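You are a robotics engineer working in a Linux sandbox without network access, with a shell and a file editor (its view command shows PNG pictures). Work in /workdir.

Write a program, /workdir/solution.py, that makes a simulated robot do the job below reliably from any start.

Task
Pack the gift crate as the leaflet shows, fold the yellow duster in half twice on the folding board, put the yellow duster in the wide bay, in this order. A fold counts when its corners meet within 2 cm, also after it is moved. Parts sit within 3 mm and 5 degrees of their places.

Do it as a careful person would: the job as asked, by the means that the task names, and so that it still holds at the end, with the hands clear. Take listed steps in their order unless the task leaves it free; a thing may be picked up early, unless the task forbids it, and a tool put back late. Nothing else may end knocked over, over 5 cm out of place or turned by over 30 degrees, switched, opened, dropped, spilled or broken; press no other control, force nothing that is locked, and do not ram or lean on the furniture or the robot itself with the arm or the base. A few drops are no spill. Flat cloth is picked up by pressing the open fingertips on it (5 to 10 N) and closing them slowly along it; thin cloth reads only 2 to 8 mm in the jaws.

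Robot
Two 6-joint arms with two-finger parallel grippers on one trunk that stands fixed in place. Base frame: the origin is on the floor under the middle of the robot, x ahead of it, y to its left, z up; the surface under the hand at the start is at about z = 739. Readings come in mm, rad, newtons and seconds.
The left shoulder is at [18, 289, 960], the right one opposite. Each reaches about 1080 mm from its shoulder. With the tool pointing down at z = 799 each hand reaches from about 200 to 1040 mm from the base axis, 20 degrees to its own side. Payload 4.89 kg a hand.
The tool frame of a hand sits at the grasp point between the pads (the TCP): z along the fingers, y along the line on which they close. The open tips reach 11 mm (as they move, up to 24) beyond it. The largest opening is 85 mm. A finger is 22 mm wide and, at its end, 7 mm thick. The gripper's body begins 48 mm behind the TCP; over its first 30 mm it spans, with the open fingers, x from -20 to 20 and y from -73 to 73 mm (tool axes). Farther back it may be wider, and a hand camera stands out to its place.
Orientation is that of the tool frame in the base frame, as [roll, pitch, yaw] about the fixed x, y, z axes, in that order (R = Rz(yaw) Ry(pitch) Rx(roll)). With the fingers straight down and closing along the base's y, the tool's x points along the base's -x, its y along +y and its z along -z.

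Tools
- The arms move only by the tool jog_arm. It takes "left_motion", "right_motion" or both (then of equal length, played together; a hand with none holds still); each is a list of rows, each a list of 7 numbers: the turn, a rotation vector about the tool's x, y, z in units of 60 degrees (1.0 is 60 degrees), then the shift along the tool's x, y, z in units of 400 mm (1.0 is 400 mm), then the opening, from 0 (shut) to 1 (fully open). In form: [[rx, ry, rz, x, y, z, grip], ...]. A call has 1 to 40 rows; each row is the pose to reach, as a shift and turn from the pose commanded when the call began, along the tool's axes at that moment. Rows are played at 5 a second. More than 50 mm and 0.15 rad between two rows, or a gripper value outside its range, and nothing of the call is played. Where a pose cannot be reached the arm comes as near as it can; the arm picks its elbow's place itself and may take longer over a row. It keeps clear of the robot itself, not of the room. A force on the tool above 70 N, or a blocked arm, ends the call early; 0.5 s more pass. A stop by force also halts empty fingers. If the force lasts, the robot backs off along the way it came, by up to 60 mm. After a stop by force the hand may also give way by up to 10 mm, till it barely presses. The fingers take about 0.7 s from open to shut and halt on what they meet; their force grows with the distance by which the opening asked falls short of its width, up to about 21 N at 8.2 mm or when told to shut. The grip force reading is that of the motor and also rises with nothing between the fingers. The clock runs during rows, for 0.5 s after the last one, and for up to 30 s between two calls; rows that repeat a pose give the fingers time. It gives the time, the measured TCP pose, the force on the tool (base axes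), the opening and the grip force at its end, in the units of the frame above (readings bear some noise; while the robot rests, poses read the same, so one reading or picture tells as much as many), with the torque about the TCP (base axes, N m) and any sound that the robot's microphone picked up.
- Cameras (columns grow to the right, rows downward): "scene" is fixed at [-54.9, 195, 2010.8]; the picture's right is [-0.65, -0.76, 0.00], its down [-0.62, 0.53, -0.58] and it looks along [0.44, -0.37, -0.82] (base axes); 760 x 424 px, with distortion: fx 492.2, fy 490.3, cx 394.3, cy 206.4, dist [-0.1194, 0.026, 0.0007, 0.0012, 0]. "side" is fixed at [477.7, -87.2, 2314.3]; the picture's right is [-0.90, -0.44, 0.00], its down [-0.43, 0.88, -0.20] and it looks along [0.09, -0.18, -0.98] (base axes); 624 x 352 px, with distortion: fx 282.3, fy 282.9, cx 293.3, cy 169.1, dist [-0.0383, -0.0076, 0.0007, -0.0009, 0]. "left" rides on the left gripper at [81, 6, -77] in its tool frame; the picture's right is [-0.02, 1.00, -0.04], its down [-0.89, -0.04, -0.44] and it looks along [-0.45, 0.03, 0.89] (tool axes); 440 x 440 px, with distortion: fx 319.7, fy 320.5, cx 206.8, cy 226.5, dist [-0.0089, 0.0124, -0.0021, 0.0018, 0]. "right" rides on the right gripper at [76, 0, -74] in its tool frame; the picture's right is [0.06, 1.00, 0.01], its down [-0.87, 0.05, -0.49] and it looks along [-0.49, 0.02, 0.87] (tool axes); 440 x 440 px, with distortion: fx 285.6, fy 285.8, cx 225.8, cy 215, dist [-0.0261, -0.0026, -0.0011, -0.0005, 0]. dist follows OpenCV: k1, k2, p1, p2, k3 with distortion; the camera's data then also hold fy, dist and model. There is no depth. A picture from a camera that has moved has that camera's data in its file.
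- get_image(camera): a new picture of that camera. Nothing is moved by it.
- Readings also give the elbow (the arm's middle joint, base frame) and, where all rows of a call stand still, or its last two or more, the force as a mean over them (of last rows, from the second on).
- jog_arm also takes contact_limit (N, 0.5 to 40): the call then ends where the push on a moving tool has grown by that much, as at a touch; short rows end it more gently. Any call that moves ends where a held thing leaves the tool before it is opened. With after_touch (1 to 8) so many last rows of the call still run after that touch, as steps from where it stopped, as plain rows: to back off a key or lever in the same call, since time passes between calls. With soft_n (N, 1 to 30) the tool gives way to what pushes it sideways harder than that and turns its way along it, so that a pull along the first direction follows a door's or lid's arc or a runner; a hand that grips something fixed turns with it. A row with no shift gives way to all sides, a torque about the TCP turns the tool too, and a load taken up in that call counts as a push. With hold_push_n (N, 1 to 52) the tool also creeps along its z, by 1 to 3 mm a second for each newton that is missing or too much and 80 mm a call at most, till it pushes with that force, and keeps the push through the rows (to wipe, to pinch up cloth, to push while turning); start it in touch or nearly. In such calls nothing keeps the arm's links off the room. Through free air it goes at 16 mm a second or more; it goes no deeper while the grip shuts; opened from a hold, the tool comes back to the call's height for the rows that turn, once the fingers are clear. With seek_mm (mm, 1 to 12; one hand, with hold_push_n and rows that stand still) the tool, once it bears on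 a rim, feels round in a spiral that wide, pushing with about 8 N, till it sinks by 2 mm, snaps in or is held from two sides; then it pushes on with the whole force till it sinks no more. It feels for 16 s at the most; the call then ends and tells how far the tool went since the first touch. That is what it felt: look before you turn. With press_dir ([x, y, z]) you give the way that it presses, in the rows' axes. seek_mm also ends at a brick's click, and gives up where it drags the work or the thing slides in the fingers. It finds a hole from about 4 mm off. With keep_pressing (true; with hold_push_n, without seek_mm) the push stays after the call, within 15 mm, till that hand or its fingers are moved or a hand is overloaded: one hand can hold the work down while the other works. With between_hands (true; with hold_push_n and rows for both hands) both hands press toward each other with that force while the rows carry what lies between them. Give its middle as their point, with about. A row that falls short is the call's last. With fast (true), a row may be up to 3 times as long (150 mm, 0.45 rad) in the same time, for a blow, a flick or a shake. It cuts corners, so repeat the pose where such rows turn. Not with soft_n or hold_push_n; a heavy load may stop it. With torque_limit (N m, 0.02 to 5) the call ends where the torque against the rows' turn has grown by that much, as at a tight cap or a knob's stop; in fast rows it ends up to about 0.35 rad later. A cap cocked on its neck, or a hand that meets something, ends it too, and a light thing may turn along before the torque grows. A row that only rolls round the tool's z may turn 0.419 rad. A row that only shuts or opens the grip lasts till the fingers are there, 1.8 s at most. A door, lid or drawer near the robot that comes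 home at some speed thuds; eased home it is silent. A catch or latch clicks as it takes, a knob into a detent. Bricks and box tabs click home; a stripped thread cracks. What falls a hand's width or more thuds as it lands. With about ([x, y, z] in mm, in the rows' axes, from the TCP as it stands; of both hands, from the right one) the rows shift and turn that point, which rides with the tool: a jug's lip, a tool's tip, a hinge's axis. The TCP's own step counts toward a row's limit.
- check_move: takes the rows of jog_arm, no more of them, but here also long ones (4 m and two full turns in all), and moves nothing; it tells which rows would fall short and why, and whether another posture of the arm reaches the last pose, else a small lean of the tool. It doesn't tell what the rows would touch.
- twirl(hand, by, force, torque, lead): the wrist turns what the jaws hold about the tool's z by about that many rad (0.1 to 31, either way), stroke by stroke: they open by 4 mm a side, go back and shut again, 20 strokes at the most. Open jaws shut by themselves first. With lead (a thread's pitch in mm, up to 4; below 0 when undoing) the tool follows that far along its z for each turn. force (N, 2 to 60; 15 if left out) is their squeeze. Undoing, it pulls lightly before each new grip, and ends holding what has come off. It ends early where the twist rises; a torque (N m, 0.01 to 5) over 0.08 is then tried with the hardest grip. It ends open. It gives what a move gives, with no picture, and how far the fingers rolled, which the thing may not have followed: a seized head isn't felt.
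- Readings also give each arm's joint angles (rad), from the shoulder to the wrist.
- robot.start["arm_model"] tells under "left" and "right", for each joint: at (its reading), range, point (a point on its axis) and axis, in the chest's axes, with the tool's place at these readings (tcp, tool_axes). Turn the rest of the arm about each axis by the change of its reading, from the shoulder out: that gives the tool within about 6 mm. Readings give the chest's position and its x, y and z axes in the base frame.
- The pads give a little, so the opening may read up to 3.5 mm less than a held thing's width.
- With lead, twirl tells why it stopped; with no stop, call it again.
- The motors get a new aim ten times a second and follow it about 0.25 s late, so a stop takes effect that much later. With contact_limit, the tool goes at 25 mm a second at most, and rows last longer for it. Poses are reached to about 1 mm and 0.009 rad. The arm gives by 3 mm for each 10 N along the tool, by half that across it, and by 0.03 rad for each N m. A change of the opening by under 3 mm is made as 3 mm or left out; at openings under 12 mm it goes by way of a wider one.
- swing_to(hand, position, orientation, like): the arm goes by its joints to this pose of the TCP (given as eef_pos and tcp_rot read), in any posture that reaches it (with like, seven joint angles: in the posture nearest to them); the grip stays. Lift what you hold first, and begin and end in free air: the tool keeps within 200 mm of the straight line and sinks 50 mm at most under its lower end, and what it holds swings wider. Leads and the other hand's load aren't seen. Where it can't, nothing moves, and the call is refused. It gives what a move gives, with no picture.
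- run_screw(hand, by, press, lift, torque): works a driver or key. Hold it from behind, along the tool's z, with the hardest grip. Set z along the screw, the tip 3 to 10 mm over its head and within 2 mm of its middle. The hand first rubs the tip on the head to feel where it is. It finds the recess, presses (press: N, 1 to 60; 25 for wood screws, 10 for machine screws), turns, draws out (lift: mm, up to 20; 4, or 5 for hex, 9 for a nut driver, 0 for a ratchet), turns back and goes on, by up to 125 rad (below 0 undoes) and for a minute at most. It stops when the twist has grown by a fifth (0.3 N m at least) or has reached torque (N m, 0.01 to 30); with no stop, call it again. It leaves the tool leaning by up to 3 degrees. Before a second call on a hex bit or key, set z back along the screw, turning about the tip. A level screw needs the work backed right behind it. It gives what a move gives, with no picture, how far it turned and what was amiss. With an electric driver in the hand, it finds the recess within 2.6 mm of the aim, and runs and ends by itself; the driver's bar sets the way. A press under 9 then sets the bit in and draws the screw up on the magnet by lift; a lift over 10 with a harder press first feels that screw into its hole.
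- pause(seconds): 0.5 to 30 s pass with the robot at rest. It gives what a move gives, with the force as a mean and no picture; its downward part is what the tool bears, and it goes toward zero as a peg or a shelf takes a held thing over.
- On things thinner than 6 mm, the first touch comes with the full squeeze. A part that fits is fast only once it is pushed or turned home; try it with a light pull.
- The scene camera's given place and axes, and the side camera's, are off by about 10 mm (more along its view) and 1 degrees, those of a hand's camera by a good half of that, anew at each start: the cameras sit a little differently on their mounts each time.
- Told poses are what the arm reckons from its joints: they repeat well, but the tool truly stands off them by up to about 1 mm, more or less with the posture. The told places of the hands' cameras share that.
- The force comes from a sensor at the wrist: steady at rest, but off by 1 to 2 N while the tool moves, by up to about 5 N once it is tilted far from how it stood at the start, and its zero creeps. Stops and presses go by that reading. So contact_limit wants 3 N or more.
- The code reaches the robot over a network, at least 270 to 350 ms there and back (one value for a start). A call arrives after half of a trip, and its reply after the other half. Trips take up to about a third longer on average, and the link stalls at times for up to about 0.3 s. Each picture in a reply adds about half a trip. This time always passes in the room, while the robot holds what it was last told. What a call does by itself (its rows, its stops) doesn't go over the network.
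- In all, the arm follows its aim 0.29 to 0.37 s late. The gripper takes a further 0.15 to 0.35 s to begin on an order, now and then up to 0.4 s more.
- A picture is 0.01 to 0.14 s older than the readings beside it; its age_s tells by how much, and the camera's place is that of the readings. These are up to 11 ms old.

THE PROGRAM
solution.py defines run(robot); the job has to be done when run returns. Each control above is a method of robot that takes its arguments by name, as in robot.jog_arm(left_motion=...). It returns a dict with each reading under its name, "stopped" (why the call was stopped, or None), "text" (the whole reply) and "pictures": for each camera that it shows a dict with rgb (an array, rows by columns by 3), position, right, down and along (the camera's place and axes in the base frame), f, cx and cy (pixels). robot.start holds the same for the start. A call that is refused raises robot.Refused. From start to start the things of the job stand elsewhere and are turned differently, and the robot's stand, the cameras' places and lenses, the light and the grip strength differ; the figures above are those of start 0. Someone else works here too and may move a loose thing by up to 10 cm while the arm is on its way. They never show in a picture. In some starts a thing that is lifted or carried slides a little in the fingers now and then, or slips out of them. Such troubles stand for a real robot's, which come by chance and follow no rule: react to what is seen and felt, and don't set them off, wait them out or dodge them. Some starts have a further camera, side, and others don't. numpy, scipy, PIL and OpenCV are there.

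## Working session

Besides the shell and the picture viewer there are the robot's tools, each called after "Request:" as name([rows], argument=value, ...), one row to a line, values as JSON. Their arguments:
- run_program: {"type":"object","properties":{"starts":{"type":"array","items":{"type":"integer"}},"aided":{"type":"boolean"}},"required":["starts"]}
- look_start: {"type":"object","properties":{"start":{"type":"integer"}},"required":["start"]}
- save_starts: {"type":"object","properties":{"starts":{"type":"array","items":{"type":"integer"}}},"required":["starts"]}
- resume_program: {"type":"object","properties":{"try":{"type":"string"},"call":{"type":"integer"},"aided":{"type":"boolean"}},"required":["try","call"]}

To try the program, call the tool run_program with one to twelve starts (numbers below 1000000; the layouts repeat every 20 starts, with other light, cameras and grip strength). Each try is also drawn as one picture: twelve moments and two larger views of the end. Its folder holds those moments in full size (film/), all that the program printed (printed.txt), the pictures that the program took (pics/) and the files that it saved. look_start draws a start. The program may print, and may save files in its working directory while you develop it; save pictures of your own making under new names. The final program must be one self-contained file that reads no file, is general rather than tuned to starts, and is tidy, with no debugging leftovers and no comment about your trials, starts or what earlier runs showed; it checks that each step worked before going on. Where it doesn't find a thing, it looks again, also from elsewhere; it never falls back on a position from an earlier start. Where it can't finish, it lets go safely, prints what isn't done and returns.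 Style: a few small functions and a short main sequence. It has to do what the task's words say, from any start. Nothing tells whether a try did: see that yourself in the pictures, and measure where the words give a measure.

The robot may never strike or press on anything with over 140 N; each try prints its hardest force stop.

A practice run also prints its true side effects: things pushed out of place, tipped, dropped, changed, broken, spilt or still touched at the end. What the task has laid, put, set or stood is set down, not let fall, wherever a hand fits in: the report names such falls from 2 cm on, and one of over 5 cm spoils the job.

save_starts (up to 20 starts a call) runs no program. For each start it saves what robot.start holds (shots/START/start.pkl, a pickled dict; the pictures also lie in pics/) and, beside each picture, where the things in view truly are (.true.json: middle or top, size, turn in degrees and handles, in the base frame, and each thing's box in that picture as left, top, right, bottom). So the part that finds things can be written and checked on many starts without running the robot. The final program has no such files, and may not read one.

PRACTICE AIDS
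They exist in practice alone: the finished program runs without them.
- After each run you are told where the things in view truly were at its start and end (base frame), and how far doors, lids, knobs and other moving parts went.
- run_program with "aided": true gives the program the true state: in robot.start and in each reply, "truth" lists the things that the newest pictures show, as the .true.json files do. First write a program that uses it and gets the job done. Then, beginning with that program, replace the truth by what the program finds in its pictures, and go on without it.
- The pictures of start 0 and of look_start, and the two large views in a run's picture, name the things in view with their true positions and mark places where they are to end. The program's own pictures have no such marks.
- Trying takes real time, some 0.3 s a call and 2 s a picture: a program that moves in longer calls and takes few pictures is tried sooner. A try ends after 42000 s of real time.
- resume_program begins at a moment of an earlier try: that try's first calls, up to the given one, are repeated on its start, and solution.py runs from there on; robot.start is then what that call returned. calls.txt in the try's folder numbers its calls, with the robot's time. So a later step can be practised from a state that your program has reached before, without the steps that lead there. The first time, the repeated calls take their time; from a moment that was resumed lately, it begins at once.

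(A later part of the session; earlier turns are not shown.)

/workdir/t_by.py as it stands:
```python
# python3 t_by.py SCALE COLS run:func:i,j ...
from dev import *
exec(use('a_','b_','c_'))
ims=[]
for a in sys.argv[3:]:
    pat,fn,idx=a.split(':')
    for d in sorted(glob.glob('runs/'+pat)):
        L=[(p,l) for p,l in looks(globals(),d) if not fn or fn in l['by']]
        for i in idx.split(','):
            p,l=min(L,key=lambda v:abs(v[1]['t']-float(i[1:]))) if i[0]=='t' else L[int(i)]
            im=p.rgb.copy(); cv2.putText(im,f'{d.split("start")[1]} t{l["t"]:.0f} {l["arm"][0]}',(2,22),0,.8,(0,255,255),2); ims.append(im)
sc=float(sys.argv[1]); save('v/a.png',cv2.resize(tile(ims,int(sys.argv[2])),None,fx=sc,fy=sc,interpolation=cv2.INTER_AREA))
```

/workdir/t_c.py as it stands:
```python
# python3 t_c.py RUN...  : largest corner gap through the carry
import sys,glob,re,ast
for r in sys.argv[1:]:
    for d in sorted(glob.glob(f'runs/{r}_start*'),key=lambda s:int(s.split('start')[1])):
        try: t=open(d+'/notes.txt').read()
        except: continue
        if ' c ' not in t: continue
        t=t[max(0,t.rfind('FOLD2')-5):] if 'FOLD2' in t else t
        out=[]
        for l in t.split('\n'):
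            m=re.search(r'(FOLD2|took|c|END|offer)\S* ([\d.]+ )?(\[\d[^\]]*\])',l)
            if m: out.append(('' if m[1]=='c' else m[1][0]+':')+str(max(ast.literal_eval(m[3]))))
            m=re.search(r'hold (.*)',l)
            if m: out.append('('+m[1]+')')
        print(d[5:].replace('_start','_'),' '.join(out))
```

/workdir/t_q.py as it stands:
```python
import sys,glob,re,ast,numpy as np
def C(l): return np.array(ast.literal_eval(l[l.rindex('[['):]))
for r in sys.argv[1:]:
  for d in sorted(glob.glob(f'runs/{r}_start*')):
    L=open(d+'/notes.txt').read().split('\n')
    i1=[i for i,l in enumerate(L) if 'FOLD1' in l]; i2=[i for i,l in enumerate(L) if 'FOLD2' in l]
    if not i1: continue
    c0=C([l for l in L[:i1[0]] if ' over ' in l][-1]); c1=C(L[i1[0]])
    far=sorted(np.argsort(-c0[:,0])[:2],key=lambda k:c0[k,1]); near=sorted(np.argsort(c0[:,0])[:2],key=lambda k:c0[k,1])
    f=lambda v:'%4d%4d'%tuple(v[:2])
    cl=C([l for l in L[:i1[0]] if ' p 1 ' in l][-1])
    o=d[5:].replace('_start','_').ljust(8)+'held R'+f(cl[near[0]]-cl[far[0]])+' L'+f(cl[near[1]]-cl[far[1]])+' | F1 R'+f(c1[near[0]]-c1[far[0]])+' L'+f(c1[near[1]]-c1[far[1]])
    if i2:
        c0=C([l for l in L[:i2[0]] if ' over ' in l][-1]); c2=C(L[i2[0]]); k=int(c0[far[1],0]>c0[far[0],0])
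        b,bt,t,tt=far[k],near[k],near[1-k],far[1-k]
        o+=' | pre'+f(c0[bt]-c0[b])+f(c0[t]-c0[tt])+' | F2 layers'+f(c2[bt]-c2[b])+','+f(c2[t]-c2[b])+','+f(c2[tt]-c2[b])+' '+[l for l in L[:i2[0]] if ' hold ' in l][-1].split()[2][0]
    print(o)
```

Request:
run_program(starts=[1001,1002,1003,1004,1005,1008,1009,1010,1012,1016,1018,1029], aided=true)

```text
start 1001: the program ran to its end; ended at 619 s after 334 calls; force stops 0; side effects: none; picture: runs/090_start1001/film.png
truly, at the start (base frame, mm): long pale divider middle [660.0, -335.0, 758.0], turned 84.0 degrees; short dark divider middle [696.0, -339.0, 758.0], turned -96.0 degrees; long pale divider middle [802.0, -350.0, 758.0], turned -96.0 degrees; short dark divider middle [732.0, -340.0, 758.0], turned -96.0 degrees; name board middle [765.0, -360.0, 758.0], turned 85.0 degrees; feed bottle middle [448.0, -367.0, 778.0], turned 140.0 degrees; twine spool middle [586.0, -232.0, 765.0], turned 16.0 degrees; oil bottle middle [496.0, -266.0, 778.0], turned -174.0 degrees; seedling pot middle [570.0, -386.0, 765.0], turned 165.0 degrees; wax jar middle [691.0, -457.0, 764.0], turned -82.0 degrees; seedling pot middle [563.0, -304.0, 765.0], turned -123.0 degrees; yellow duster middle [664.0, 200.0, 754.0], its own corners [[719.0, 267.0, 738.0], [750.0, 199.0, 753.0], [563.0, 125.0, 738.0], [652.0, 275.0, 750.0]], 32% lying open; folding board top [681.0, 175.0, 737.0], turned -96.0 degrees; wide bay top [586.0, -89.0, 738.0], turned -96.0 degrees; gift crate middle [646.0, -96.0, 757.0], turned -96.0 degrees; wooden pot middle [839.0, -661.0, 1201.0], turned -94.0 degrees
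truly, at the end (base frame, mm): long pale divider middle [660.0, -335.0, 758.0], turned 84.0 degrees; short dark divider middle [696.0, -339.0, 758.0], turned -96.0 degrees; long pale divider middle [802.0, -350.0, 758.0], turned -96.0 degrees; short dark divider middle [732.0, -340.0, 758.0], turned -96.0 degrees; name board middle [765.0, -360.0, 758.0], turned 85.0 degrees; feed bottle middle [448.0, -367.0, 778.0], turned 140.0 degrees; twine spool middle [586.0, -232.0, 765.0], turned 16.0 degrees; oil bottle middle [496.0, -266.0, 778.0], turned -174.0 degrees; seedling pot middle [570.0, -386.0, 765.0], turned 165.0 degrees; wax jar middle [691.0, -457.0, 764.0], turned -82.0 degrees; seedling pot middle [563.0, -304.0, 765.0], turned -123.0 degrees; yellow duster middle [590.0, -94.0, 742.0], its own corners [[532.0, -32.0, 739.0], [537.0, -27.0, 742.0], [534.0, -25.0, 743.0], [536.0, -29.0, 744.0]], 26% lying open; folding board top [681.0, 175.0, 737.0], turned -96.0 degrees; wide bay top [586.0, -89.0, 738.0], turned -96.0 degrees; gift crate middle [646.0, -96.0, 757.0], turned -96.0 degrees; leaflet middle [980.0, -166.0, 859.0], turned -91.0 degrees

start 1002: the program ran to its end; ended at 861 s after 498 calls; force stops 0; side effects: none; picture: runs/090_start1002/film.png
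truly, at the start (base frame, mm): long pale divider middle [713.0, 52.0, 764.0], turned -77.0 degrees; short dark divider middle [648.0, 41.0, 764.0], turned -76.0 degrees; long pale divider middle [746.0, 60.0, 764.0], turned -77.0 degrees; short dark divider middle [683.0, 36.0, 764.0], turned -77.0 degrees; name board middle [614.0, 38.0, 764.0], turned -74.0 degrees; feed bottle middle [501.0, 56.0, 783.0], turned -84.0 degrees; twine spool middle [497.0, -128.0, 771.0], turned -44.0 degrees; oil bottle middle [430.0, 38.0, 783.0], turned 61.0 degrees; seedling pot middle [576.0, -70.0, 771.0], turned -84.0 degrees; wax jar middle [527.0, -1.0, 770.0], turned 102.0 degrees; seedling pot middle [448.0, -63.0, 771.0], turned -60.0 degrees; yellow duster middle [439.0, 507.0, 761.0], its own corners [[501.0, 590.0, 759.0], [524.0, 527.0, 752.0], [342.0, 417.0, 746.0], [409.0, 580.0, 754.0]], 34% lying open; folding board top [462.0, 516.0, 745.0], turned -77.0 degrees; wide bay top [468.0, 241.0, 746.0], turned -83.0 degrees; gift crate middle [524.0, 248.0, 763.0], turned -83.0 degrees; wooden pot middle [888.0, -220.0, 1208.0], turned -74.0 degrees
truly, at the end (base frame, mm): long pale divider middle [713.0, 52.0, 764.0], turned -77.0 degrees; short dark divider middle [648.0, 41.0, 764.0], turned -76.0 degrees; long pale divider middle [746.0, 60.0, 764.0], turned -77.0 degrees; short dark divider middle [683.0, 36.0, 764.0], turned -77.0 degrees; name board middle [614.0, 38.0, 764.0], turned -74.0 degrees; feed bottle middle [501.0, 56.0, 783.0], turned -84.0 degrees; twine spool middle [497.0, -128.0, 771.0], turned -44.0 degrees; oil bottle middle [430.0, 38.0, 783.0], turned 61.0 degrees; seedling pot middle [576.0, -70.0, 771.0], turned -84.0 degrees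; wax jar middle [527.0, -1.0, 770.0], turned 102.0 degrees; seedling pot middle [448.0, -63.0, 771.0], turned -60.0 degrees; yellow duster middle [503.0, 612.0, 748.0], its own corners [[436.0, 538.0, 746.0], [448.0, 534.0, 747.0], [442.0, 540.0, 754.0], [617.0, 557.0, 746.0]], 35% lying open; folding board top [462.0, 516.0, 745.0], turned -77.0 degrees; wide bay top [469.0, 240.0, 746.0], turned -83.0 degrees; gift crate middle [525.0, 246.0, 763.0], turned -83.0 degrees

start 1003: the program ran to its end; ended at 824 s after 468 calls; force stops 0; side effects: none; picture: runs/090_start1003/film.png
truly, at the start (base frame, mm): long pale divider middle [584.0, -97.0, 767.0], turned -84.0 degrees; short dark divider middle [616.0, -94.0, 767.0], turned -84.0 degrees; long pale divider middle [712.0, -84.0, 767.0], turned -84.0 degrees; short dark divider middle [648.0, -90.0, 767.0], turned -84.0 degrees; name board middle [680.0, -87.0, 767.0], turned -84.0 degrees; feed bottle middle [511.0, -72.0, 785.0], turned -146.0 degrees; twine spool middle [452.0, -74.0, 774.0], turned -22.0 degrees; oil bottle middle [380.0, -57.0, 785.0], turned 131.0 degrees; seedling pot middle [538.0, -181.0, 773.0], turned 64.0 degrees; wax jar middle [444.0, -208.0, 773.0], turned 36.0 degrees; seedling pot middle [389.0, -124.0, 773.0], turned 104.0 degrees; yellow duster middle [515.0, 427.0, 766.0], its own corners [[591.0, 508.0, 758.0], [596.0, 433.0, 765.0], [417.0, 363.0, 749.0], [501.0, 491.0, 772.0]], 31% lying open; folding board top [493.0, 406.0, 749.0], turned -84.0 degrees; wide bay top [455.0, 139.0, 749.0], turned -94.0 degrees; gift crate middle [510.0, 136.0, 766.0], turned -94.0 degrees; wooden pot middle [819.0, -379.0, 1215.0], turned -82.0 degrees
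truly, at the end (base frame, mm): long pale divider middle [584.0, -97.0, 767.0], turned -84.0 degrees; short dark divider middle [616.0, -94.0, 767.0], turned -84.0 degrees; long pale divider middle [712.0, -84.0, 767.0], turned -84.0 degrees; short dark divider middle [648.0, -90.0, 767.0], turned -84.0 degrees; name board middle [680.0, -87.0, 767.0], turned -84.0 degrees; feed bottle middle [511.0, -72.0, 785.0], turned -146.0 degrees; twine spool middle [452.0, -74.0, 774.0], turned -22.0 degrees; oil bottle middle [380.0, -57.0, 785.0], turned 131.0 degrees; seedling pot middle [538.0, -181.0, 773.0], turned 64.0 degrees; wax jar middle [444.0, -208.0, 773.0], turned 36.0 degrees; seedling pot middle [389.0, -124.0, 773.0], turned 104.0 degrees; yellow duster middle [455.0, 135.0, 755.0], its own corners [[395.0, 199.0, 755.0], [403.0, 199.0, 755.0], [389.0, 194.0, 758.0], [399.0, 198.0, 753.0]], 26% lying open; folding board top [493.0, 406.0, 749.0], turned -84.0 degrees; wide bay top [455.0, 139.0, 749.0], turned -94.0 degrees; gift crate middle [510.0, 136.0, 766.0], turned -94.0 degrees; leaflet middle [857.0, 157.0, 883.0], turned -76.0 degrees

start 1004: the program ran to its end; ended at 652 s after 340 calls; force stops 0; side effects: none; picture: runs/090_start1004/film.png
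truly, at the start (base frame, mm): long pale divider middle [699.0, -271.0, 759.0], turned -95.0 degrees; short dark divider middle [629.0, -265.0, 759.0], turned -95.0 degrees; long pale divider middle [734.0, -274.0, 759.0], turned -95.0 degrees; short dark divider middle [664.0, -268.0, 759.0], turned -95.0 degrees; name board middle [594.0, -262.0, 759.0], turned -95.0 degrees; feed bottle middle [400.0, -287.0, 779.0], turned -174.0 degrees; twine spool middle [466.0, -256.0, 767.0], turned 39.0 degrees; oil bottle middle [462.0, -157.0, 779.0], turned -11.0 degrees; seedling pot middle [537.0, -362.0, 766.0], turned 163.0 degrees; wax jar middle [406.0, -360.0, 766.0], turned 40.0 degrees; seedling pot middle [540.0, -190.0, 766.0], turned 90.0 degrees; yellow duster middle [600.0, 210.0, 755.0], its own corners [[700.0, 288.0, 756.0], [686.0, 237.0, 746.0], [499.0, 153.0, 740.0], [564.0, 277.0, 757.0]], 31% lying open; folding board top [603.0, 249.0, 739.0], turned -95.0 degrees; wide bay top [507.0, -22.0, 740.0], turned -108.0 degrees; wooden pot middle [779.0, -583.0, 1205.0], turned -93.0 degrees; gift crate middle [563.0, -40.0, 758.0], turned -108.0 degrees
truly, at the end (base frame, mm): long pale divider middle [699.0, -271.0, 759.0], turned -95.0 degrees; short dark divider middle [629.0, -265.0, 759.0], turned -95.0 degrees; long pale divider middle [734.0, -274.0, 759.0], turned -95.0 degrees; short dark divider middle [664.0, -268.0, 759.0], turned -95.0 degrees; name board middle [594.0, -262.0, 759.0], turned -95.0 degrees; feed bottle middle [400.0, -287.0, 779.0], turned -174.0 degrees; twine spool middle [466.0, -256.0, 767.0], turned 39.0 degrees; oil bottle middle [462.0, -157.0, 779.0], turned -11.0 degrees; seedling pot middle [537.0,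 -362.0, 766.0], turned 163.0 degrees; wax jar middle [406.0, -360.0, 766.0], turned 40.0 degrees; seedling pot middle [540.0, -190.0, 766.0], turned 90.0 degrees; yellow duster middle [511.0, -25.0, 743.0], its own corners [[476.0, 47.0, 741.0], [467.0, 43.0, 741.0], [473.0, 52.0, 743.0], [449.0, 42.0, 741.0]], 27% lying open; folding board top [603.0, 249.0, 739.0], turned -95.0 degrees; wide bay top [507.0, -22.0, 740.0], turned -108.0 degrees; gift crate middle [563.0, -40.0, 758.0], turned -108.0 degrees; leaflet middle [917.0, -72.0, 875.0], turned -85.0 degrees

start 1005: the program ran to its end; ended at 676 s after 378 calls; force stops 0; side effects: none; picture: runs/090_start1005/film.png
truly, at the start (base frame, mm): long pale divider middle [789.0, -17.0, 760.0], turned -80.0 degrees; short dark divider middle [718.0, -24.0, 760.0], turned -80.0 degrees; long pale divider middle [824.0, -5.0, 760.0], turned -80.0 degrees; short dark divider middle [753.0, -18.0, 760.0], turned -80.0 degrees; name board middle [680.0, -22.0, 760.0], turned -80.0 degrees; feed bottle middle [535.0, -170.0, 780.0], turned -139.0 degrees; twine spool middle [580.0, 24.0, 767.0], turned 9.0 degrees; oil bottle middle [595.0, -165.0, 780.0], turned -175.0 degrees; seedling pot middle [743.0, -145.0, 767.0], turned 96.0 degrees; wax jar middle [497.0, -94.0, 766.0], turned 161.0 degrees; seedling pot middle [489.0, 10.0, 767.0], turned 162.0 degrees; yellow duster middle [531.0, 472.0, 757.0], its own corners [[613.0, 557.0, 755.0], [616.0, 509.0, 742.0], [429.0, 402.0, 740.0], [528.0, 534.0, 749.0]], 31% lying open; folding board top [560.0, 465.0, 739.0], turned -80.0 degrees; wide bay top [527.0, 184.0, 740.0], turned -80.0 degrees; gift crate middle [588.0, 195.0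, 759.0], turned -80.0 degrees; wooden pot middle [946.0, -292.0, 1205.0], turned -77.0 degrees
truly, at the end (base frame, mm): long pale divider middle [789.0, -17.0, 760.0], turned -80.0 degrees; short dark divider middle [718.0, -24.0, 760.0], turned -80.0 degrees; long pale divider middle [824.0, -5.0, 760.0], turned -80.0 degrees; short dark divider middle [753.0, -18.0, 760.0], turned -80.0 degrees; name board middle [680.0, -22.0, 760.0], turned -80.0 degrees; feed bottle middle [535.0, -170.0, 780.0], turned -139.0 degrees; twine spool middle [580.0, 24.0, 767.0], turned 9.0 degrees; oil bottle middle [595.0, -165.0, 780.0], turned -175.0 degrees; seedling pot middle [743.0, -145.0, 767.0], turned 96.0 degrees; wax jar middle [497.0, -94.0, 766.0], turned 161.0 degrees; seedling pot middle [489.0, 10.0, 767.0], turned 162.0 degrees; yellow duster middle [537.0, 179.0, 746.0], its own corners [[471.0, 233.0, 741.0], [457.0, 241.0, 743.0], [453.0, 213.0, 745.0], [484.0, 218.0, 746.0]], 30% lying open; folding board top [560.0, 465.0, 739.0], turned -80.0 degrees; wide bay top [527.0, 184.0, 740.0], turned -80.0 degrees; gift crate middle [588.0, 195.0, 759.0], turned -80.0 degrees; leaflet middle [978.0, 197.0, 872.0], turned -81.0 degrees

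start 1008: the program ran to its end; ended at 852 s after 462 calls; force stops 0; side effects: none; picture: runs/090_start1008/film.png
truly, at the start (base frame, mm): long pale divider middle [783.0, 16.0, 769.0], turned -76.0 degrees; short dark divider middle [711.0, -3.0, 769.0], turned -76.0 degrees; long pale divider middle [820.0, 25.0, 769.0], turned -76.0 degrees; short dark divider middle [747.0, 7.0, 769.0], turned -76.0 degrees; name board middle [674.0, -12.0, 769.0], turned -76.0 degrees; feed bottle middle [479.0, 31.0, 790.0], turned -63.0 degrees; twine spool middle [576.0, -155.0, 777.0], turned -134.0 degrees; oil bottle middle [480.0, -62.0, 790.0], turned 17.0 degrees; seedling pot middle [633.0, -112.0, 777.0], turned -63.0 degrees; wax jar middle [512.0, -151.0, 776.0], turned -174.0 degrees; seedling pot middle [601.0, -30.0, 777.0], turned -157.0 degrees; yellow duster middle [514.0, 462.0, 762.0], its own corners [[547.0, 541.0, 748.0], [606.0, 484.0, 751.0], [427.0, 394.0, 748.0], [480.0, 523.0, 751.0]], 34% lying open; folding board top [520.0, 475.0, 747.0], turned -76.0 degrees; wide bay top [525.0, 195.0, 748.0], turned -82.0 degrees; gift crate middle [589.0, 205.0, 768.0], turned -82.0 degrees
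truly, at the end (base frame, mm): long pale divider middle [783.0, 16.0, 769.0], turned -76.0 degrees; short dark divider middle [711.0, -3.0, 769.0], turned -76.0 degrees; long pale divider middle [820.0, 25.0, 769.0], turned -76.0 degrees; short dark divider middle [747.0, 7.0, 769.0], turned -76.0 degrees; name board middle [674.0, -12.0, 769.0], turned -76.0 degrees; feed bottle middle [479.0, 31.0, 790.0], turned -63.0 degrees; twine spool middle [576.0, -155.0, 777.0], turned -134.0 degrees; oil bottle middle [480.0, -62.0, 790.0], turned 17.0 degrees; seedling pot middle [633.0, -112.0, 777.0], turned -63.0 degrees; wax jar middle [512.0, -151.0, 776.0], turned -174.0 degrees; seedling pot middle [601.0, -30.0, 777.0], turned -157.0 degrees; yellow duster middle [528.0, 195.0, 751.0], its own corners [[452.0, 233.0, 750.0], [451.0, 233.0, 751.0], [446.0, 230.0, 752.0], [459.0, 237.0, 749.0]], 26% lying open; folding board top [520.0, 475.0, 747.0], turned -76.0 degrees; wide bay top [525.0, 195.0, 748.0], turned -82.0 degrees; gift crate middle [589.0, 205.0, 768.0], turned -82.0 degrees; leaflet middle [927.0, 158.0, 875.0], turned -71.0 degrees

start 1009: the program ran to its end; ended at 1595 s after 833 calls; force stops 0; side effects: none; picture: runs/090_start1009/film.png
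truly, at the start (base frame, mm): long pale divider middle [815.0, 8.0, 759.0], turned -76.0 degrees; short dark divider middle [750.0, -8.0, 759.0], turned -76.0 degrees; long pale divider middle [848.0, 17.0, 759.0], turned -76.0 degrees; short dark divider middle [782.0, 0.0, 759.0], turned -76.0 degrees; name board middle [718.0, -20.0, 759.0], turned -74.0 degrees; feed bottle middle [556.0, 21.0, 779.0], turned -100.0 degrees; twine spool middle [654.0, 51.0, 766.0], turned -46.0 degrees; oil bottle middle [523.0, -22.0, 779.0], turned 119.0 degrees; seedling pot middle [662.0, -104.0, 766.0], turned 113.0 degrees; wax jar middle [618.0, -32.0, 765.0], turned 8.0 degrees; seedling pot middle [596.0, -119.0, 766.0], turned -68.0 degrees; yellow duster middle [552.0, 456.0, 755.0], its own corners [[612.0, 560.0, 754.0], [643.0, 504.0, 740.0], [478.0, 364.0, 740.0], [450.0, 503.0, 740.0]], 38% lying open; folding board top [560.0, 471.0, 740.0], turned -76.0 degrees; wide bay top [567.0, 201.0, 741.0], turned -73.0 degrees; gift crate middle [622.0, 218.0, 758.0], turned -73.0 degrees
truly, at the end (base frame, mm): long pale divider middle [815.0, 8.0, 759.0], turned -76.0 degrees; short dark divider middle [750.0, -8.0, 759.0], turned -76.0 degrees; long pale divider middle [848.0, 17.0, 759.0], turned -76.0 degrees; short dark divider middle [782.0, 0.0, 759.0], turned -76.0 degrees; name board middle [718.0, -20.0, 759.0], turned -74.0 degrees; feed bottle middle [556.0, 21.0, 779.0], turned -100.0 degrees; twine spool middle [654.0, 51.0, 766.0], turned -46.0 degrees; oil bottle middle [523.0, -22.0, 779.0], turned 119.0 degrees; seedling pot middle [662.0, -104.0, 766.0], turned 113.0 degrees; wax jar middle [618.0, -32.0, 765.0], turned 8.0 degrees; seedling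 pot middle [596.0, -119.0, 766.0], turned -68.0 degrees; yellow duster middle [572.0, 200.0, 745.0], its own corners [[495.0, 237.0, 748.0], [498.0, 240.0, 747.0], [500.0, 244.0, 741.0], [498.0, 242.0, 742.0]], 25% lying open; folding board top [560.0, 471.0, 740.0], turned -76.0 degrees; wide bay top [567.0, 201.0, 741.0], turned -73.0 degrees; gift crate middle [622.0, 218.0, 758.0], turned -73.0 degrees; leaflet middle [982.0, 222.0, 859.0], turned -73.0 degrees

start 1010: the program ran to its end; ended at 686 s after 365 calls; force stops 0; side effects: none; picture: runs/090_start1010/film.png
truly, at the start (base frame, mm): long pale divider middle [531.0, -216.0, 764.0], turned 81.0 degrees; short dark divider middle [568.0, -222.0, 764.0], turned -99.0 degrees; long pale divider middle [677.0, -239.0, 764.0], turned -99.0 degrees; short dark divider middle [604.0, -228.0, 764.0], turned -99.0 degrees; name board middle [643.0, -220.0, 764.0], turned 79.0 degrees; feed bottle middle [402.0, -130.0, 785.0], turned -2.0 degrees; twine spool middle [503.0, -116.0, 772.0], turned 140.0 degrees; oil bottle middle [508.0, -338.0, 785.0], turned -96.0 degrees; seedling pot middle [574.0, -341.0, 771.0], turned 100.0 degrees; wax jar middle [459.0, -165.0, 771.0], turned 77.0 degrees; seedling pot middle [367.0, -243.0, 771.0], turned 83.0 degrees; yellow duster middle [583.0, 302.0, 760.0], its own corners [[636.0, 367.0, 743.0], [676.0, 305.0, 747.0], [487.0, 250.0, 743.0], [546.0, 374.0, 743.0]], 30% lying open; folding board top [582.0, 292.0, 742.0], turned -99.0 degrees; wide bay top [458.0, 21.0, 743.0], turned -97.0 degrees; wooden pot middle [695.0, -551.0, 1207.0], turned -97.0 degrees; leaflet middle [822.0, -36.0, 862.0], turned -98.0 degrees
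truly, at the end (base frame, mm): long pale divider middle [531.0, -216.0, 764.0], turned 81.0 degrees; short dark divider middle [568.0, -222.0, 764.0], turned -99.0 degrees; long pale divider middle [677.0, -239.0, 764.0], turned -99.0 degrees; short dark divider middle [604.0, -228.0, 764.0], turned -99.0 degrees; name board middle [643.0, -220.0, 764.0], turned 79.0 degrees; feed bottle middle [402.0, -130.0, 785.0], turned -2.0 degrees; twine spool middle [503.0, -116.0, 772.0], turned 140.0 degrees; oil bottle middle [508.0, -338.0, 785.0], turned -96.0 degrees; seedling pot middle [574.0, -341.0, 771.0], turned 100.0 degrees; wax jar middle [459.0, -165.0, 771.0], turned 77.0 degrees; seedling pot middle [367.0, -243.0, 771.0], turned 83.0 degrees; yellow duster middle [461.0, 19.0, 746.0], its own corners [[406.0, 86.0, 744.0], [410.0, 83.0, 745.0], [401.0, 85.0, 746.0], [402.0, 82.0, 747.0]], 26% lying open; folding board top [582.0, 292.0, 742.0], turned -99.0 degrees; wide bay top [458.0, 21.0, 743.0], turned -97.0 degrees; gift crate middle [520.0, 14.0, 763.0], turned -97.0 degrees; leaflet middle [822.0, -36.0, 862.0], turned -98.0 degrees

start 1012: the program ran to its end; ended at 721 s after 407 calls; force stops 0; side effects: none; picture: runs/090_start1012/film.png
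truly, at the start (base frame, mm): long pale divider middle [787.0, -36.0, 762.0], turned -83.0 degrees; short dark divider middle [718.0, -39.0, 762.0], turned -82.0 degrees; long pale divider middle [821.0, -24.0, 762.0], turned -82.0 degrees; short dark divider middle [752.0, -34.0, 762.0], turned -82.0 degrees; name board middle [686.0, -59.0, 762.0], turned -80.0 degrees; feed bottle middle [648.0, -156.0, 781.0], turned -92.0 degrees; twine spool middle [552.0, -135.0, 769.0], turned 79.0 degrees; oil bottle middle [441.0, 40.0, 781.0], turned -143.0 degrees; seedling pot middle [507.0, -2.0, 769.0], turned -78.0 degrees; wax jar middle [622.0, 29.0, 768.0], turned 40.0 degrees; seedling pot middle [628.0, -66.0, 769.0], turned 106.0 degrees; yellow duster middle [552.0, 407.0, 759.0], its own corners [[613.0, 500.0, 759.0], [636.0, 434.0, 754.0], [448.0, 333.0, 742.0], [559.0, 476.0, 753.0]], 29% lying open; folding board top [577.0, 456.0, 742.0], turned -82.0 degrees; wide bay top [535.0, 164.0, 742.0], turned -90.0 degrees; gift crate middle [595.0, 164.0, 761.0], turned -90.0 degrees; leaflet middle [950.0, 227.0, 863.0], turned -75.0 degrees
truly, at the end (base frame, mm): long pale divider middle [787.0, -36.0, 762.0], turned -83.0 degrees; short dark divider middle [718.0, -39.0, 762.0], turned -82.0 degrees; long pale divider middle [821.0, -24.0, 762.0], turned -82.0 degrees; short dark divider middle [752.0, -34.0, 762.0], turned -82.0 degrees; name board middle [686.0, -59.0, 762.0], turned -80.0 degrees; feed bottle middle [648.0, -156.0, 781.0], turned -92.0 degrees; twine spool middle [552.0, -135.0, 769.0], turned 79.0 degrees; oil bottle middle [441.0, 40.0, 781.0], turned -143.0 degrees; seedling pot middle [507.0, -2.0, 769.0], turned -78.0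 degrees; wax jar middle [622.0, 29.0, 768.0], turned 40.0 degrees; seedling pot middle [628.0, -66.0, 769.0], turned 106.0 degrees; yellow duster middle [541.0, 155.0, 750.0], its own corners [[477.0, 217.0, 750.0], [476.0, 210.0, 749.0], [464.0, 202.0, 749.0], [495.0, 215.0, 745.0]], 26% lying open; folding board top [577.0, 456.0, 742.0], turned -82.0 degrees; wide bay top [535.0, 164.0, 742.0], turned -90.0 degrees; gift crate middle [595.0, 164.0, 761.0], turned -90.0 degrees; leaflet middle [950.0, 227.0, 863.0], turned -75.0 degrees

start 1016: the program ran to its end; ended at 621 s after 345 calls; force stops 0; side effects: none; picture: runs/090_start1016/film.png
truly, at the start (base frame, mm): long pale divider middle [654.0, -365.0, 756.0], turned -97.0 degrees; short dark divider middle [584.0, -356.0, 756.0], turned -97.0 degrees; long pale divider middle [689.0, -369.0, 756.0], turned -97.0 degrees; short dark divider middle [551.0, -342.0, 756.0], turned 82.0 degrees; name board middle [619.0, -360.0, 756.0], turned 83.0 degrees; feed bottle middle [376.0, -310.0, 776.0], turned -155.0 degrees; twine spool middle [460.0, -279.0, 764.0], turned -144.0 degrees; oil bottle middle [750.0, -435.0, 776.0], turned -111.0 degrees; seedling pot middle [488.0, -374.0, 763.0], turned 30.0 degrees; wax jar middle [379.0, -426.0, 763.0], turned -175.0 degrees; seedling pot middle [407.0, -368.0, 763.0], turned 59.0 degrees; yellow duster middle [565.0, 167.0, 753.0], its own corners [[657.0, 207.0, 741.0], [653.0, 130.0, 748.0], [440.0, 138.0, 736.0], [592.0, 225.0, 747.0]], 31% lying open; folding board top [582.0, 159.0, 736.0], turned -97.0 degrees; wide bay top [459.0, -123.0, 737.0], turned -101.0 degrees; gift crate middle [518.0, -135.0, 755.0],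 turned -101.0 degrees; wooden pot middle [719.0, -681.0, 1202.0], turned -95.0 degrees
truly, at the end (base frame, mm): long pale divider middle [654.0, -365.0, 756.0], turned -97.0 degrees; short dark divider middle [584.0, -356.0, 756.0], turned -97.0 degrees; long pale divider middle [689.0, -369.0, 756.0], turned -97.0 degrees; short dark divider middle [551.0, -342.0, 756.0], turned 82.0 degrees; name board middle [619.0, -360.0, 756.0], turned 83.0 degrees; feed bottle middle [376.0, -310.0, 776.0], turned -155.0 degrees; twine spool middle [460.0, -279.0, 764.0], turned -144.0 degrees; oil bottle middle [750.0, -435.0, 776.0], turned -111.0 degrees; seedling pot middle [488.0, -374.0, 763.0], turned 30.0 degrees; wax jar middle [379.0, -426.0, 763.0], turned -175.0 degrees; seedling pot middle [407.0, -368.0, 763.0], turned 59.0 degrees; yellow duster middle [458.0, -127.0, 741.0], its own corners [[405.0, -61.0, 737.0], [406.0, -61.0, 739.0], [405.0, -54.0, 743.0], [404.0, -60.0, 744.0]], 26% lying open; folding board top [582.0, 159.0, 736.0], turned -97.0 degrees; wide bay top [459.0, -123.0, 737.0], turned -101.0 degrees; gift crate middle [518.0, -135.0, 755.0], turned -101.0 degrees; leaflet middle [881.0, -173.0, 859.0], turned -103.0 degrees

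start 1018: the program ran to its end; ended at 603 s after 336 calls; force stops 0; side effects: none; picture: runs/090_start1018/film.png
truly, at the start (base frame, mm): long pale divider middle [797.0, -71.0, 771.0], turned -78.0 degrees; short dark divider middle [722.0, -72.0, 771.0], turned -78.0 degrees; long pale divider middle [831.0, -49.0, 771.0], turned -78.0 degrees; short dark divider middle [758.0, -64.0, 771.0], turned -78.0 degrees; name board middle [685.0, -80.0, 771.0], turned -78.0 degrees; feed bottle middle [533.0, -170.0, 793.0], turned -108.0 degrees; twine spool middle [468.0, -50.0, 779.0], turned -133.0 degrees; oil bottle middle [562.0, -32.0, 793.0], turned 16.0 degrees; seedling pot middle [758.0, -198.0, 779.0], turned -172.0 degrees; wax jar middle [633.0, -210.0, 778.0], turned -98.0 degrees; seedling pot middle [607.0, -124.0, 779.0], turned 73.0 degrees; yellow duster middle [536.0, 347.0, 765.0], its own corners [[554.0, 463.0, 771.0], [609.0, 414.0, 754.0], [471.0, 249.0, 750.0], [509.0, 396.0, 769.0]], 32% lying open; folding board top [550.0, 412.0, 750.0], turned -78.0 degrees; wide bay top [556.0, 109.0, 751.0], turned -68.0 degrees; gift crate middle [615.0, 134.0, 770.0], turned -68.0 degrees; leaflet middle [942.0, 204.0, 878.0], turned -68.0 degrees
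truly, at the end (base frame, mm): long pale divider middle [797.0, -71.0, 771.0], turned -78.0 degrees; short dark divider middle [722.0, -72.0, 771.0], turned -78.0 degrees; long pale divider middle [831.0, -49.0, 771.0], turned -78.0 degrees; short dark divider middle [758.0, -64.0, 771.0], turned -78.0 degrees; name board middle [685.0, -80.0, 771.0], turned -78.0 degrees; twine spool middle [468.0, -50.0, 779.0], turned -133.0 degrees; oil bottle middle [562.0, -32.0, 793.0], turned 16.0 degrees; seedling pot middle [758.0, -198.0, 779.0], turned -172.0 degrees; seedling pot middle [607.0, -124.0, 779.0], turned 73.0 degrees; yellow duster middle [560.0, 103.0, 755.0], its own corners [[479.0, 133.0, 751.0], [480.0, 132.0, 752.0], [480.0, 140.0, 754.0], [488.0, 145.0, 760.0]], 26% lying open; folding board top [550.0, 412.0, 750.0], turned -78.0 degrees; wide bay top [556.0, 109.0, 751.0], turned -68.0 degrees; gift crate middle [615.0, 134.0, 770.0], turned -68.0 degrees; leaflet middle [942.0, 204.0, 878.0], turned -68.0 degrees

start 1029: the program ran to its end; ended at 1497 s after 780 calls; force stops 0; side effects: none; picture: runs/090_start1029/film.png
truly, at the start (base frame, mm): long pale divider middle [815.0, 8.0, 759.0], turned -76.0 degrees; short dark divider middle [750.0, -8.0, 759.0], turned -76.0 degrees; long pale divider middle [848.0, 17.0, 759.0], turned -76.0 degrees; short dark divider middle [782.0, 0.0, 759.0], turned -76.0 degrees; name board middle [718.0, -20.0, 759.0], turned -74.0 degrees; feed bottle middle [556.0, 21.0, 779.0], turned -100.0 degrees; twine spool middle [654.0, 51.0, 766.0], turned -46.0 degrees; oil bottle middle [523.0, -22.0, 779.0], turned 119.0 degrees; seedling pot middle [662.0, -104.0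, 766.0], turned 113.0 degrees; wax jar middle [618.0, -32.0, 765.0], turned 8.0 degrees; seedling pot middle [596.0, -119.0, 766.0], turned -68.0 degrees; yellow duster middle [552.0, 456.0, 755.0], its own corners [[612.0, 560.0, 754.0], [643.0, 504.0, 740.0], [478.0, 364.0, 740.0], [450.0, 503.0, 740.0]], 38% lying open; folding board top [560.0, 471.0, 740.0], turned -76.0 degrees; wide bay top [567.0, 201.0, 741.0], turned -73.0 degrees; gift crate middle [622.0, 218.0, 758.0], turned -73.0 degrees
truly, at the end (base frame, mm): long pale divider middle [815.0, 8.0, 759.0], turned -76.0 degrees; short dark divider middle [750.0, -8.0, 759.0], turned -76.0 degrees; long pale divider middle [848.0, 17.0, 759.0], turned -76.0 degrees; short dark divider middle [782.0, 0.0, 759.0], turned -76.0 degrees; name board middle [718.0, -20.0, 759.0], turned -74.0 degrees; feed bottle middle [556.0, 21.0, 779.0], turned -100.0 degrees; twine spool middle [654.0, 51.0, 766.0], turned -46.0 degrees; oil bottle middle [523.0, -22.0, 779.0], turned 119.0 degrees; seedling pot middle [662.0, -104.0, 766.0], turned 113.0 degrees; wax jar middle [618.0, -32.0, 765.0], turned 8.0 degrees; seedling pot middle [596.0, -119.0, 766.0], turned -68.0 degrees; yellow duster middle [569.0, 198.0, 744.0], its own corners [[499.0, 242.0, 741.0], [491.0, 237.0, 741.0], [488.0, 238.0, 742.0], [486.0, 203.0, 742.0]], 26% lying open; folding board top [560.0, 471.0, 740.0], turned -76.0 degrees; wide bay top [567.0, 201.0, 741.0], turned -73.0 degrees; gift crate middle [622.0, 218.0, 758.0], turned -73.0 degrees; leaflet middle [982.0, 222.0, 859.0], turned -73.0 degrees
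```

```bash
cd /workdir; python3 t_c.py 090; python3 t_q.py 090; python3 t_k2.py 090 | cut -c1-90; grep -E 'CRASH|FAILED|PUT BACK|ROLLED|ON END' runs/090*/notes.txt | cut -c1-200; grep -c ROUND runs/090*/notes.txt | sed 's/.*start//; s/.notes.txt//' | tr '\n' ' '
```

```text
090_1001 F:19 (right -76 25 0 56 13) t:13 13 13 14 12 13 13 13 12 22 16 11 9 9 E:8
090_1003 F:15 (right -70 25 15 40 49) t:15 14 14 13 13 13 13 13 13 16 16 16 15 16 E:15
090_1004 F:25 (right -74 15 15 40 43) t:26 26 26 25 26 26 26 26 26 23 25 25 25 26 E:27
090_1005 F:36 (right -71 15 15 40 93) t:35 37 37 37 36 36 37 36 36 37 39 39 38 34 E:35
090_1008 F:8 (right -74 15 15 40 101) t:6 6 7 6 6 8 5 6 6 19 18 14 15 15 E:15
090_1009 F:9 (right -72 25 15 40 83) t:9 8 8 10 7 7 7 9 7 6 16 11 10 11 E:11
090_1010 F:9 (right -71 0 0 48 49) t:9 8 8 9 8 8 8 9 8 8 19 10 9 9 E:9
090_1012 F:30 (right -72 25 15 40 83) t:29 28 28 28 29 28 29 29 32 36 36 33 32 33 E:33
090_1016 F:10 (right -69 0 0 40 53) t:9 10 11 11 11 11 11 11 11 15 21 10 9 9 E:9
090_1018 F:10 (right -70 25 15 40 72) t:11 15 15 15 18 17 16 17 15 20 27 25 21 19 E:17
090_1029 F:16 (right -73 25 15 40 80) t:23 25 24 25 26 26 27 23 22 24 36 39 40 41 E:41
090_1001held R -15 -10 L  10 -10 | F1 R  -8  -9 L  21  -7 | pre   6  -9   9  19 | F2 layers   7  -9,   6  -8,   5 -18 r
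090_1002held R  -4  15 L -12   8 | F1 R  14  12 L -10   9
090_1003held R  -8  -6 L -21   4 | F1 R   0   0 L -13  -1 | pre  -1   1  -1 -14 | F2 layers   0   1,  -2 -10,  -7   4 r
090_1004held R   0  12 L -15  12 | F1 R   8  10 L -12  10 | pre -14   8 -12 -10 | F2 layers -13   8,   3  -5, -17  11 r
090_1005held R -18  10 L -11 -13 | F1 R   6  -9 L  36 -13 | pre   7   7  10  36 | F2 layers  11   7, -10  11, -11 -23 l
090_1008held R -11  -4 L -17   4 | F1 R   2  -3 L  -4   0 | pre   1   4  -1  -3 | F2 layers   0   5,   2   4,  -3   7 l
090_1009held R -12  -1 L   2 -25 | F1 R  -6  -2 L   9 -25 | pre   0  -4  13   6 | F2 layers   0  -4,  -7  -3,  -4  -6 l
090_1010held R  -9   7 L -10  -4 | F1 R  -7   5 L   2  -1 | pre  -6  -6  -3   1 | F2 layers  -6  -6,  -3   1,  -8   3 l
090_1012held R   0  -6 L -20   7 | F1 R  16  -2 L  -7   2 | pre   0  16  -1  -8 | F2 layers   1  16,  -9  17, -14  27 l
090_1016held R -11  -5 L   0  -5 | F1 R  -3  -4 L  12  -5 | pre   2  -6   5   9 | F2 layers   0  -6,   6  -5,   2  -7 r
090_1018held R  -6   6 L -12   0 | F1 R  -4   1 L  -1   3 | pre  -5  -4  -9  -1 | F2 layers  -5  -4,   0  -3,  -6   0 r
090_1029held R -10   2 L -13   5 | F1 R   0   2 L  -6   5 | pre  -7   4  -8  -5 | F2 layers  -6   3,  -3  -5, -16   2 l
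090_1001 25 0 56   w3.1 x-102 dy67 |   7   5   6 |   6   4   6 |   5   1   5 | top-bot 11 
090_1003 25 15 40  w4.0 x-99 dy64 |   0   2   3 |  -2   0   2 |  -7  -4  -1 | top-bot  2  
090_1004 15 15 40  w2.6 x-94 dy50 | -13 -13 -13 |   3   4   5 | -17 -16 -15 | top-bot 20 1
090_1005 15 15 40  w2.5 x-99 dy52 |  11  11  11 | -10 -10 -13 | -11 -12 -16 | top-bot 22 2
090_1008 15 15 40  w2.7 x-106 dy59 |   0   1   0 |   2   5   4 |  -3   2   0 | top-bot  4 
090_1009 25 15 40  w2.9 x-97 dy63 |   0   0   0 |  -7  -6  -6 |  -4  -3  -3 | top-bot  7  
090_1010 0 0 48    w3.2 x-100 dy63 |  -6  -6  -6 |  -3  -3  -4 |  -8  -8  -8 | top-bot  5 
090_1012 25 15 40  w2.7 x-102 dy43 |   1   1   1 |  -9  -9  -7 | -14 -12 -10 | top-bot 28 
090_1016 0 0 40    w3.5 x-102 dy67 |   0  -1   1 |   6   5   8 |   2   2   5 | top-bot  8 
090_1018 25 15 40  w2.7 x-102 dy65 |  -5  -4  -4 |   0   2   3 |  -6  -4  -2 | top-bot 14 
090_1029 25 15 40  w2.9 x-98 dy61 |  -6  -6  -7 |  -3  -1   0 | -16 -22 -24 | top-bot 23 1
runs/090_start1002/notes.txt:615 ROLLED [18, 177, 11, 185, 12, 170] [[18, 137, 6], [3, 147, 7], [10, 141, 14], [-167, 154, 6]]
runs/090_start1002/notes.txt:734 ROLLED [14, 176, 11, 181, 9, 168] [[-96, 34, 6], [-108, 25, 7], [-99, 29, 14], [-181, -127, 1]]
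runs/090_start1002/notes.txt:840 ROLLED [12, 174, 10, 180, 10, 168] [[-113, 20, 6], [-102, 16, 7], [-107, 21, 14], [67, 6, 6]]
runs/090_start1002/notes.txt:860 CRASH [('run', 2358), ('fold_duster', 2213), ('second_fold', 2118)] Failed('the second fold does not come off')
runs/090_start1003/notes.txt:339 PUT BACK
runs/090_start1008/notes.txt:328 PUT BACK
runs/090_start1009/notes.txt:471 PUT BACK
runs/090_start1009/notes.txt:680 PUT BACK
runs/090_start1009/notes.txt:1010 PUT BACK
runs/090_start1012/notes.txt:273 ROLLED [241, 249, 248, 249, 358, 340] [[36, -118, 5], [-206, -114, 9], [-219, 135, -1], [30, 131, 12]]
runs/090_start1029/notes.txt:565 ROLLED [238, 260, 228, 242, 356, 328] [[23, 175, 7], [37, -64, 5], [-185, -115, 0], [-217, 144, 0]]
runs/090_start1029/notes.txt:686 ROLLED [239, 249, 262, 243, 358, 344] [[44, -78, 9], [-195, -95, 0], [-218, 166, -14], [31, 165, 6]]
runs/090_start1029/notes.txt:929 ROLLED [255, 243, 248, 264, 365, 349] [[-215, 184, 0], [40, 174, 0], [42, -75, 5], [-201, -80, 0]]
1001:1 1002:2 1003:3 1004:1 1005:2 1008:4 1009:11 1010:2 1012:2 1016:1 1018:1 1029:15 
```

```bash
cd /workdir; for s in 1005 1001 1012; do echo == $s; sed -n '/FLAT/,/FOLD1/p' runs/090_start$s/notes.txt | grep -E 'over|hold|took|p 0.2|p 1 |AIM|p 1.05' | tail -13 | sed -E 's/\[[0-9]+, [0-9]+, [0-9]+, [0-9]+, [0-9]+, [0-9]+\] //' | cut -c1-150; done
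```

```text
== 1005
310 over [17.  1.] [[37, -119, 7], [-219, -100, -12], [-207, 163, 2], [54, 135, 10]]
329 over [22. 16.] [[32, -116, 7], [-219, -106, -16], [-219, 155, -11], [38, 139, 10]]
342 hold right -78 30 15 40 32
351 took 2.1 [[18, -123, 7], [-231, -101, 16], [-217, 146, -29], [26, 135, 10]]
358 hold left 123 45 0 56 -27
368 took 2.1 [[18, -123, 7], [-214, -98, 35], [-206, 140, 0], [25, 136, 9]]
373 p 0.2 [1.5, 2.1] [[20, -124, 7], [-184, -100, 69], [-164, 137, 55], [25, 136, 10]]
384 p 1 [1.5, 2.1] [[25, -125, 7], [14, -113, 39], [17, 125, 19], [22, 134, 10]]
384 AIM [([20.5, -88.9], [11.5, -88.9]), ([18.8, 108.0], [6.8, 108.0])]
391 p 1 [1.5, 2.1] [[25, -124, 7], [7, -114, 41], [5, 123, 19], [15, 138, 10]]
391 AIM [([11.5, -88.9], [11.5, -88.9]), ([6.8, 108.0], [3.8, 108.0])]
394 p 1 [1.5, 2.1] [[26, -124, 7], [8, -114, 41], [2, 125, 19], [13, 138, 10]]
400 p 1.05 [15.6, 16.0] [[29, -124, 7], [34, -131, 13], [41, 118, 22], [16, 134, 10]]
== 1001
285 over [19. 10.] [[31, -97, 7], [-219, -80, -10], [-217, 174, 0], [44, 161, 7]]
298 hold right -53 30 0 56 -30
308 took 1.7 [[32, -97, 7], [-226, -79, 11], [-217, 174, 0], [44, 161, 7]]
315 hold left 144 45 0 56 -27
325 took 1.7 [[33, -98, 7], [-206, -79, 35], [-216, 174, 10], [43, 164, 7]]
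330 p 0.2 [1.7, 1.7] [[34, -91, 7], [-171, -84, 75], [-161, 170, 70], [33, 172, 7]]
341 p 1 [1.7, 1.7] [[43, -90, 7], [29, -97, 36], [31, 161, 28], [22, 172, 8]]
341 AIM [([20.8, -69.6], [26.8, -69.6]), ([22.5, 132.1], [14.5, 132.1])]
348 p 1 [1.7, 1.7] [[50, -89, 7], [35, -97, 36], [25, 161, 26], [12, 173, 9]]
348 AIM [([26.8, -69.6], [29.8, -69.6]), ([14.5, 132.1], [10.5, 132.1])]
355 p 1 [1.7, 1.7] [[53, -88, 7], [38, -98, 37], [21, 161, 27], [11, 171, 9]]
363 p 1.05 [15.5, 15.5] [[53, -89, 7], [44, -96, 11], [29, 162, 7], [12, 172, 9]]
== 1012
386 over [11. 10.] [[-213, -123, -3], [-216, 124, 4], [43, 140, 7], [39, -113, 13]]
399 hold right -90 30 30 40 25
407 took 1.7 [[-215, -124, 14], [-226, 124, 4], [33, 133, 8], [22, -121, 13]]
414 hold left 94 45 0 56 -27
424 took 1.7 [[-202, -126, 30], [-227, 122, 15], [30, 137, 8], [25, -119, 13]]
429 p 0.2 [1.7, 1.7] [[-169, -125, 70], [-171, 126, 81], [33, 137, 8], [25, -119, 13]]
440 p 1 [1.7, 1.7] [[30, -122, 33], [33, 145, 40], [46, 136, 7], [20, -116, 15]]
440 AIM [([29.5, -85.9], [18.5, -85.9]), ([22.6, 117.6], [16.6, 117.6])]
447 p 1 [1.7, 1.7] [[19, -121, 31], [27, 145, 40], [47, 137, 7], [19, -116, 15]]
447 AIM [([18.5, -85.9], [16.5, -85.9]), ([16.6, 117.6], [17.6, 117.6])]
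449 p 1 [1.7, 1.7] [[18, -121, 31], [28, 145, 40], [48, 138, 7], [18, -115, 16]]
457 p 1.05 [15.6, 15.6] [[33, -114, 19], [42, 140, 10], [48, 138, 10], [19, -115, 9]]
```

```bash
cd /workdir && python3 t_by.py 0.75 4 '090_start1005:see_duster:t329,t409' '090_start1001:see_duster:t285,t372' '090_start1012:see_duster:t386,t466' '090_start1004:present:0' '090_start1002:present:0'; for s in 1005 1001 1012 1004 1002 1010 1018; do grep -B2 -m1 FLAT runs/090_start$s/notes.txt | head -2 | cut -c1-140; done
```

```text
290   see 0.97 [279. 269.] 1.038 0 [269 258 263 260]
290 ROUND [261, 263, 257, 259, 373, 363] [[89, -102, 7], [-173, -99, 2], [-179, 158, 2], [84, 157, 9]]
266   see 0.97 [276. 269.] 1.036 -1 [265 256 259 263]
266 ROUND [258, 262, 256, 261, 370, 363] [[89, -97, 7], [-169, -90, 3], [-172, 167, 6], [91, 165, 7]]
253   see 0.91 [271. 270.] 1.042 2 [260 253 256 256]
253 ROUND [249, 254, 251, 253, 366, 346] [[96, -111, 5], [-153, -113, 23], [-174, 137, 8], [80, 142, 12]]
288 !! left stopped in row 2 (left hand): the held thing left the tool; the commanded pose is now the measured one [ 0.   0.3 -2.9] insist s
293   see 0.94 [276. 261.] 1.053 -3 [257 242 262 254]
293   see 0.95 [275. 265.] 1.058 1 [260 245 263 259]
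293 ROUND [262, 257, 247, 259, 361, 364] [[90, -120, 9], [-172, -119, 2], [-172, 129, 9], [86, 139, 6]]
300   see 0.97 [272. 268.] 1.047 2 [263 255 251 263]
300 ROUND [251, 260, 253, 263, 368, 359] [[96, -119, 7], [-156, -121, 7], [-174, 132, 7], [87, 145, 8]]
264   see 0.95 [269. 264.] 1.047 1 [258 256 251 257]
264 ROUND [254, 258, 255, 259, 368, 358] [[97, -90, 6], [-157, -91, 6], [-168, 164, 6], [90, 169, 4]]
```

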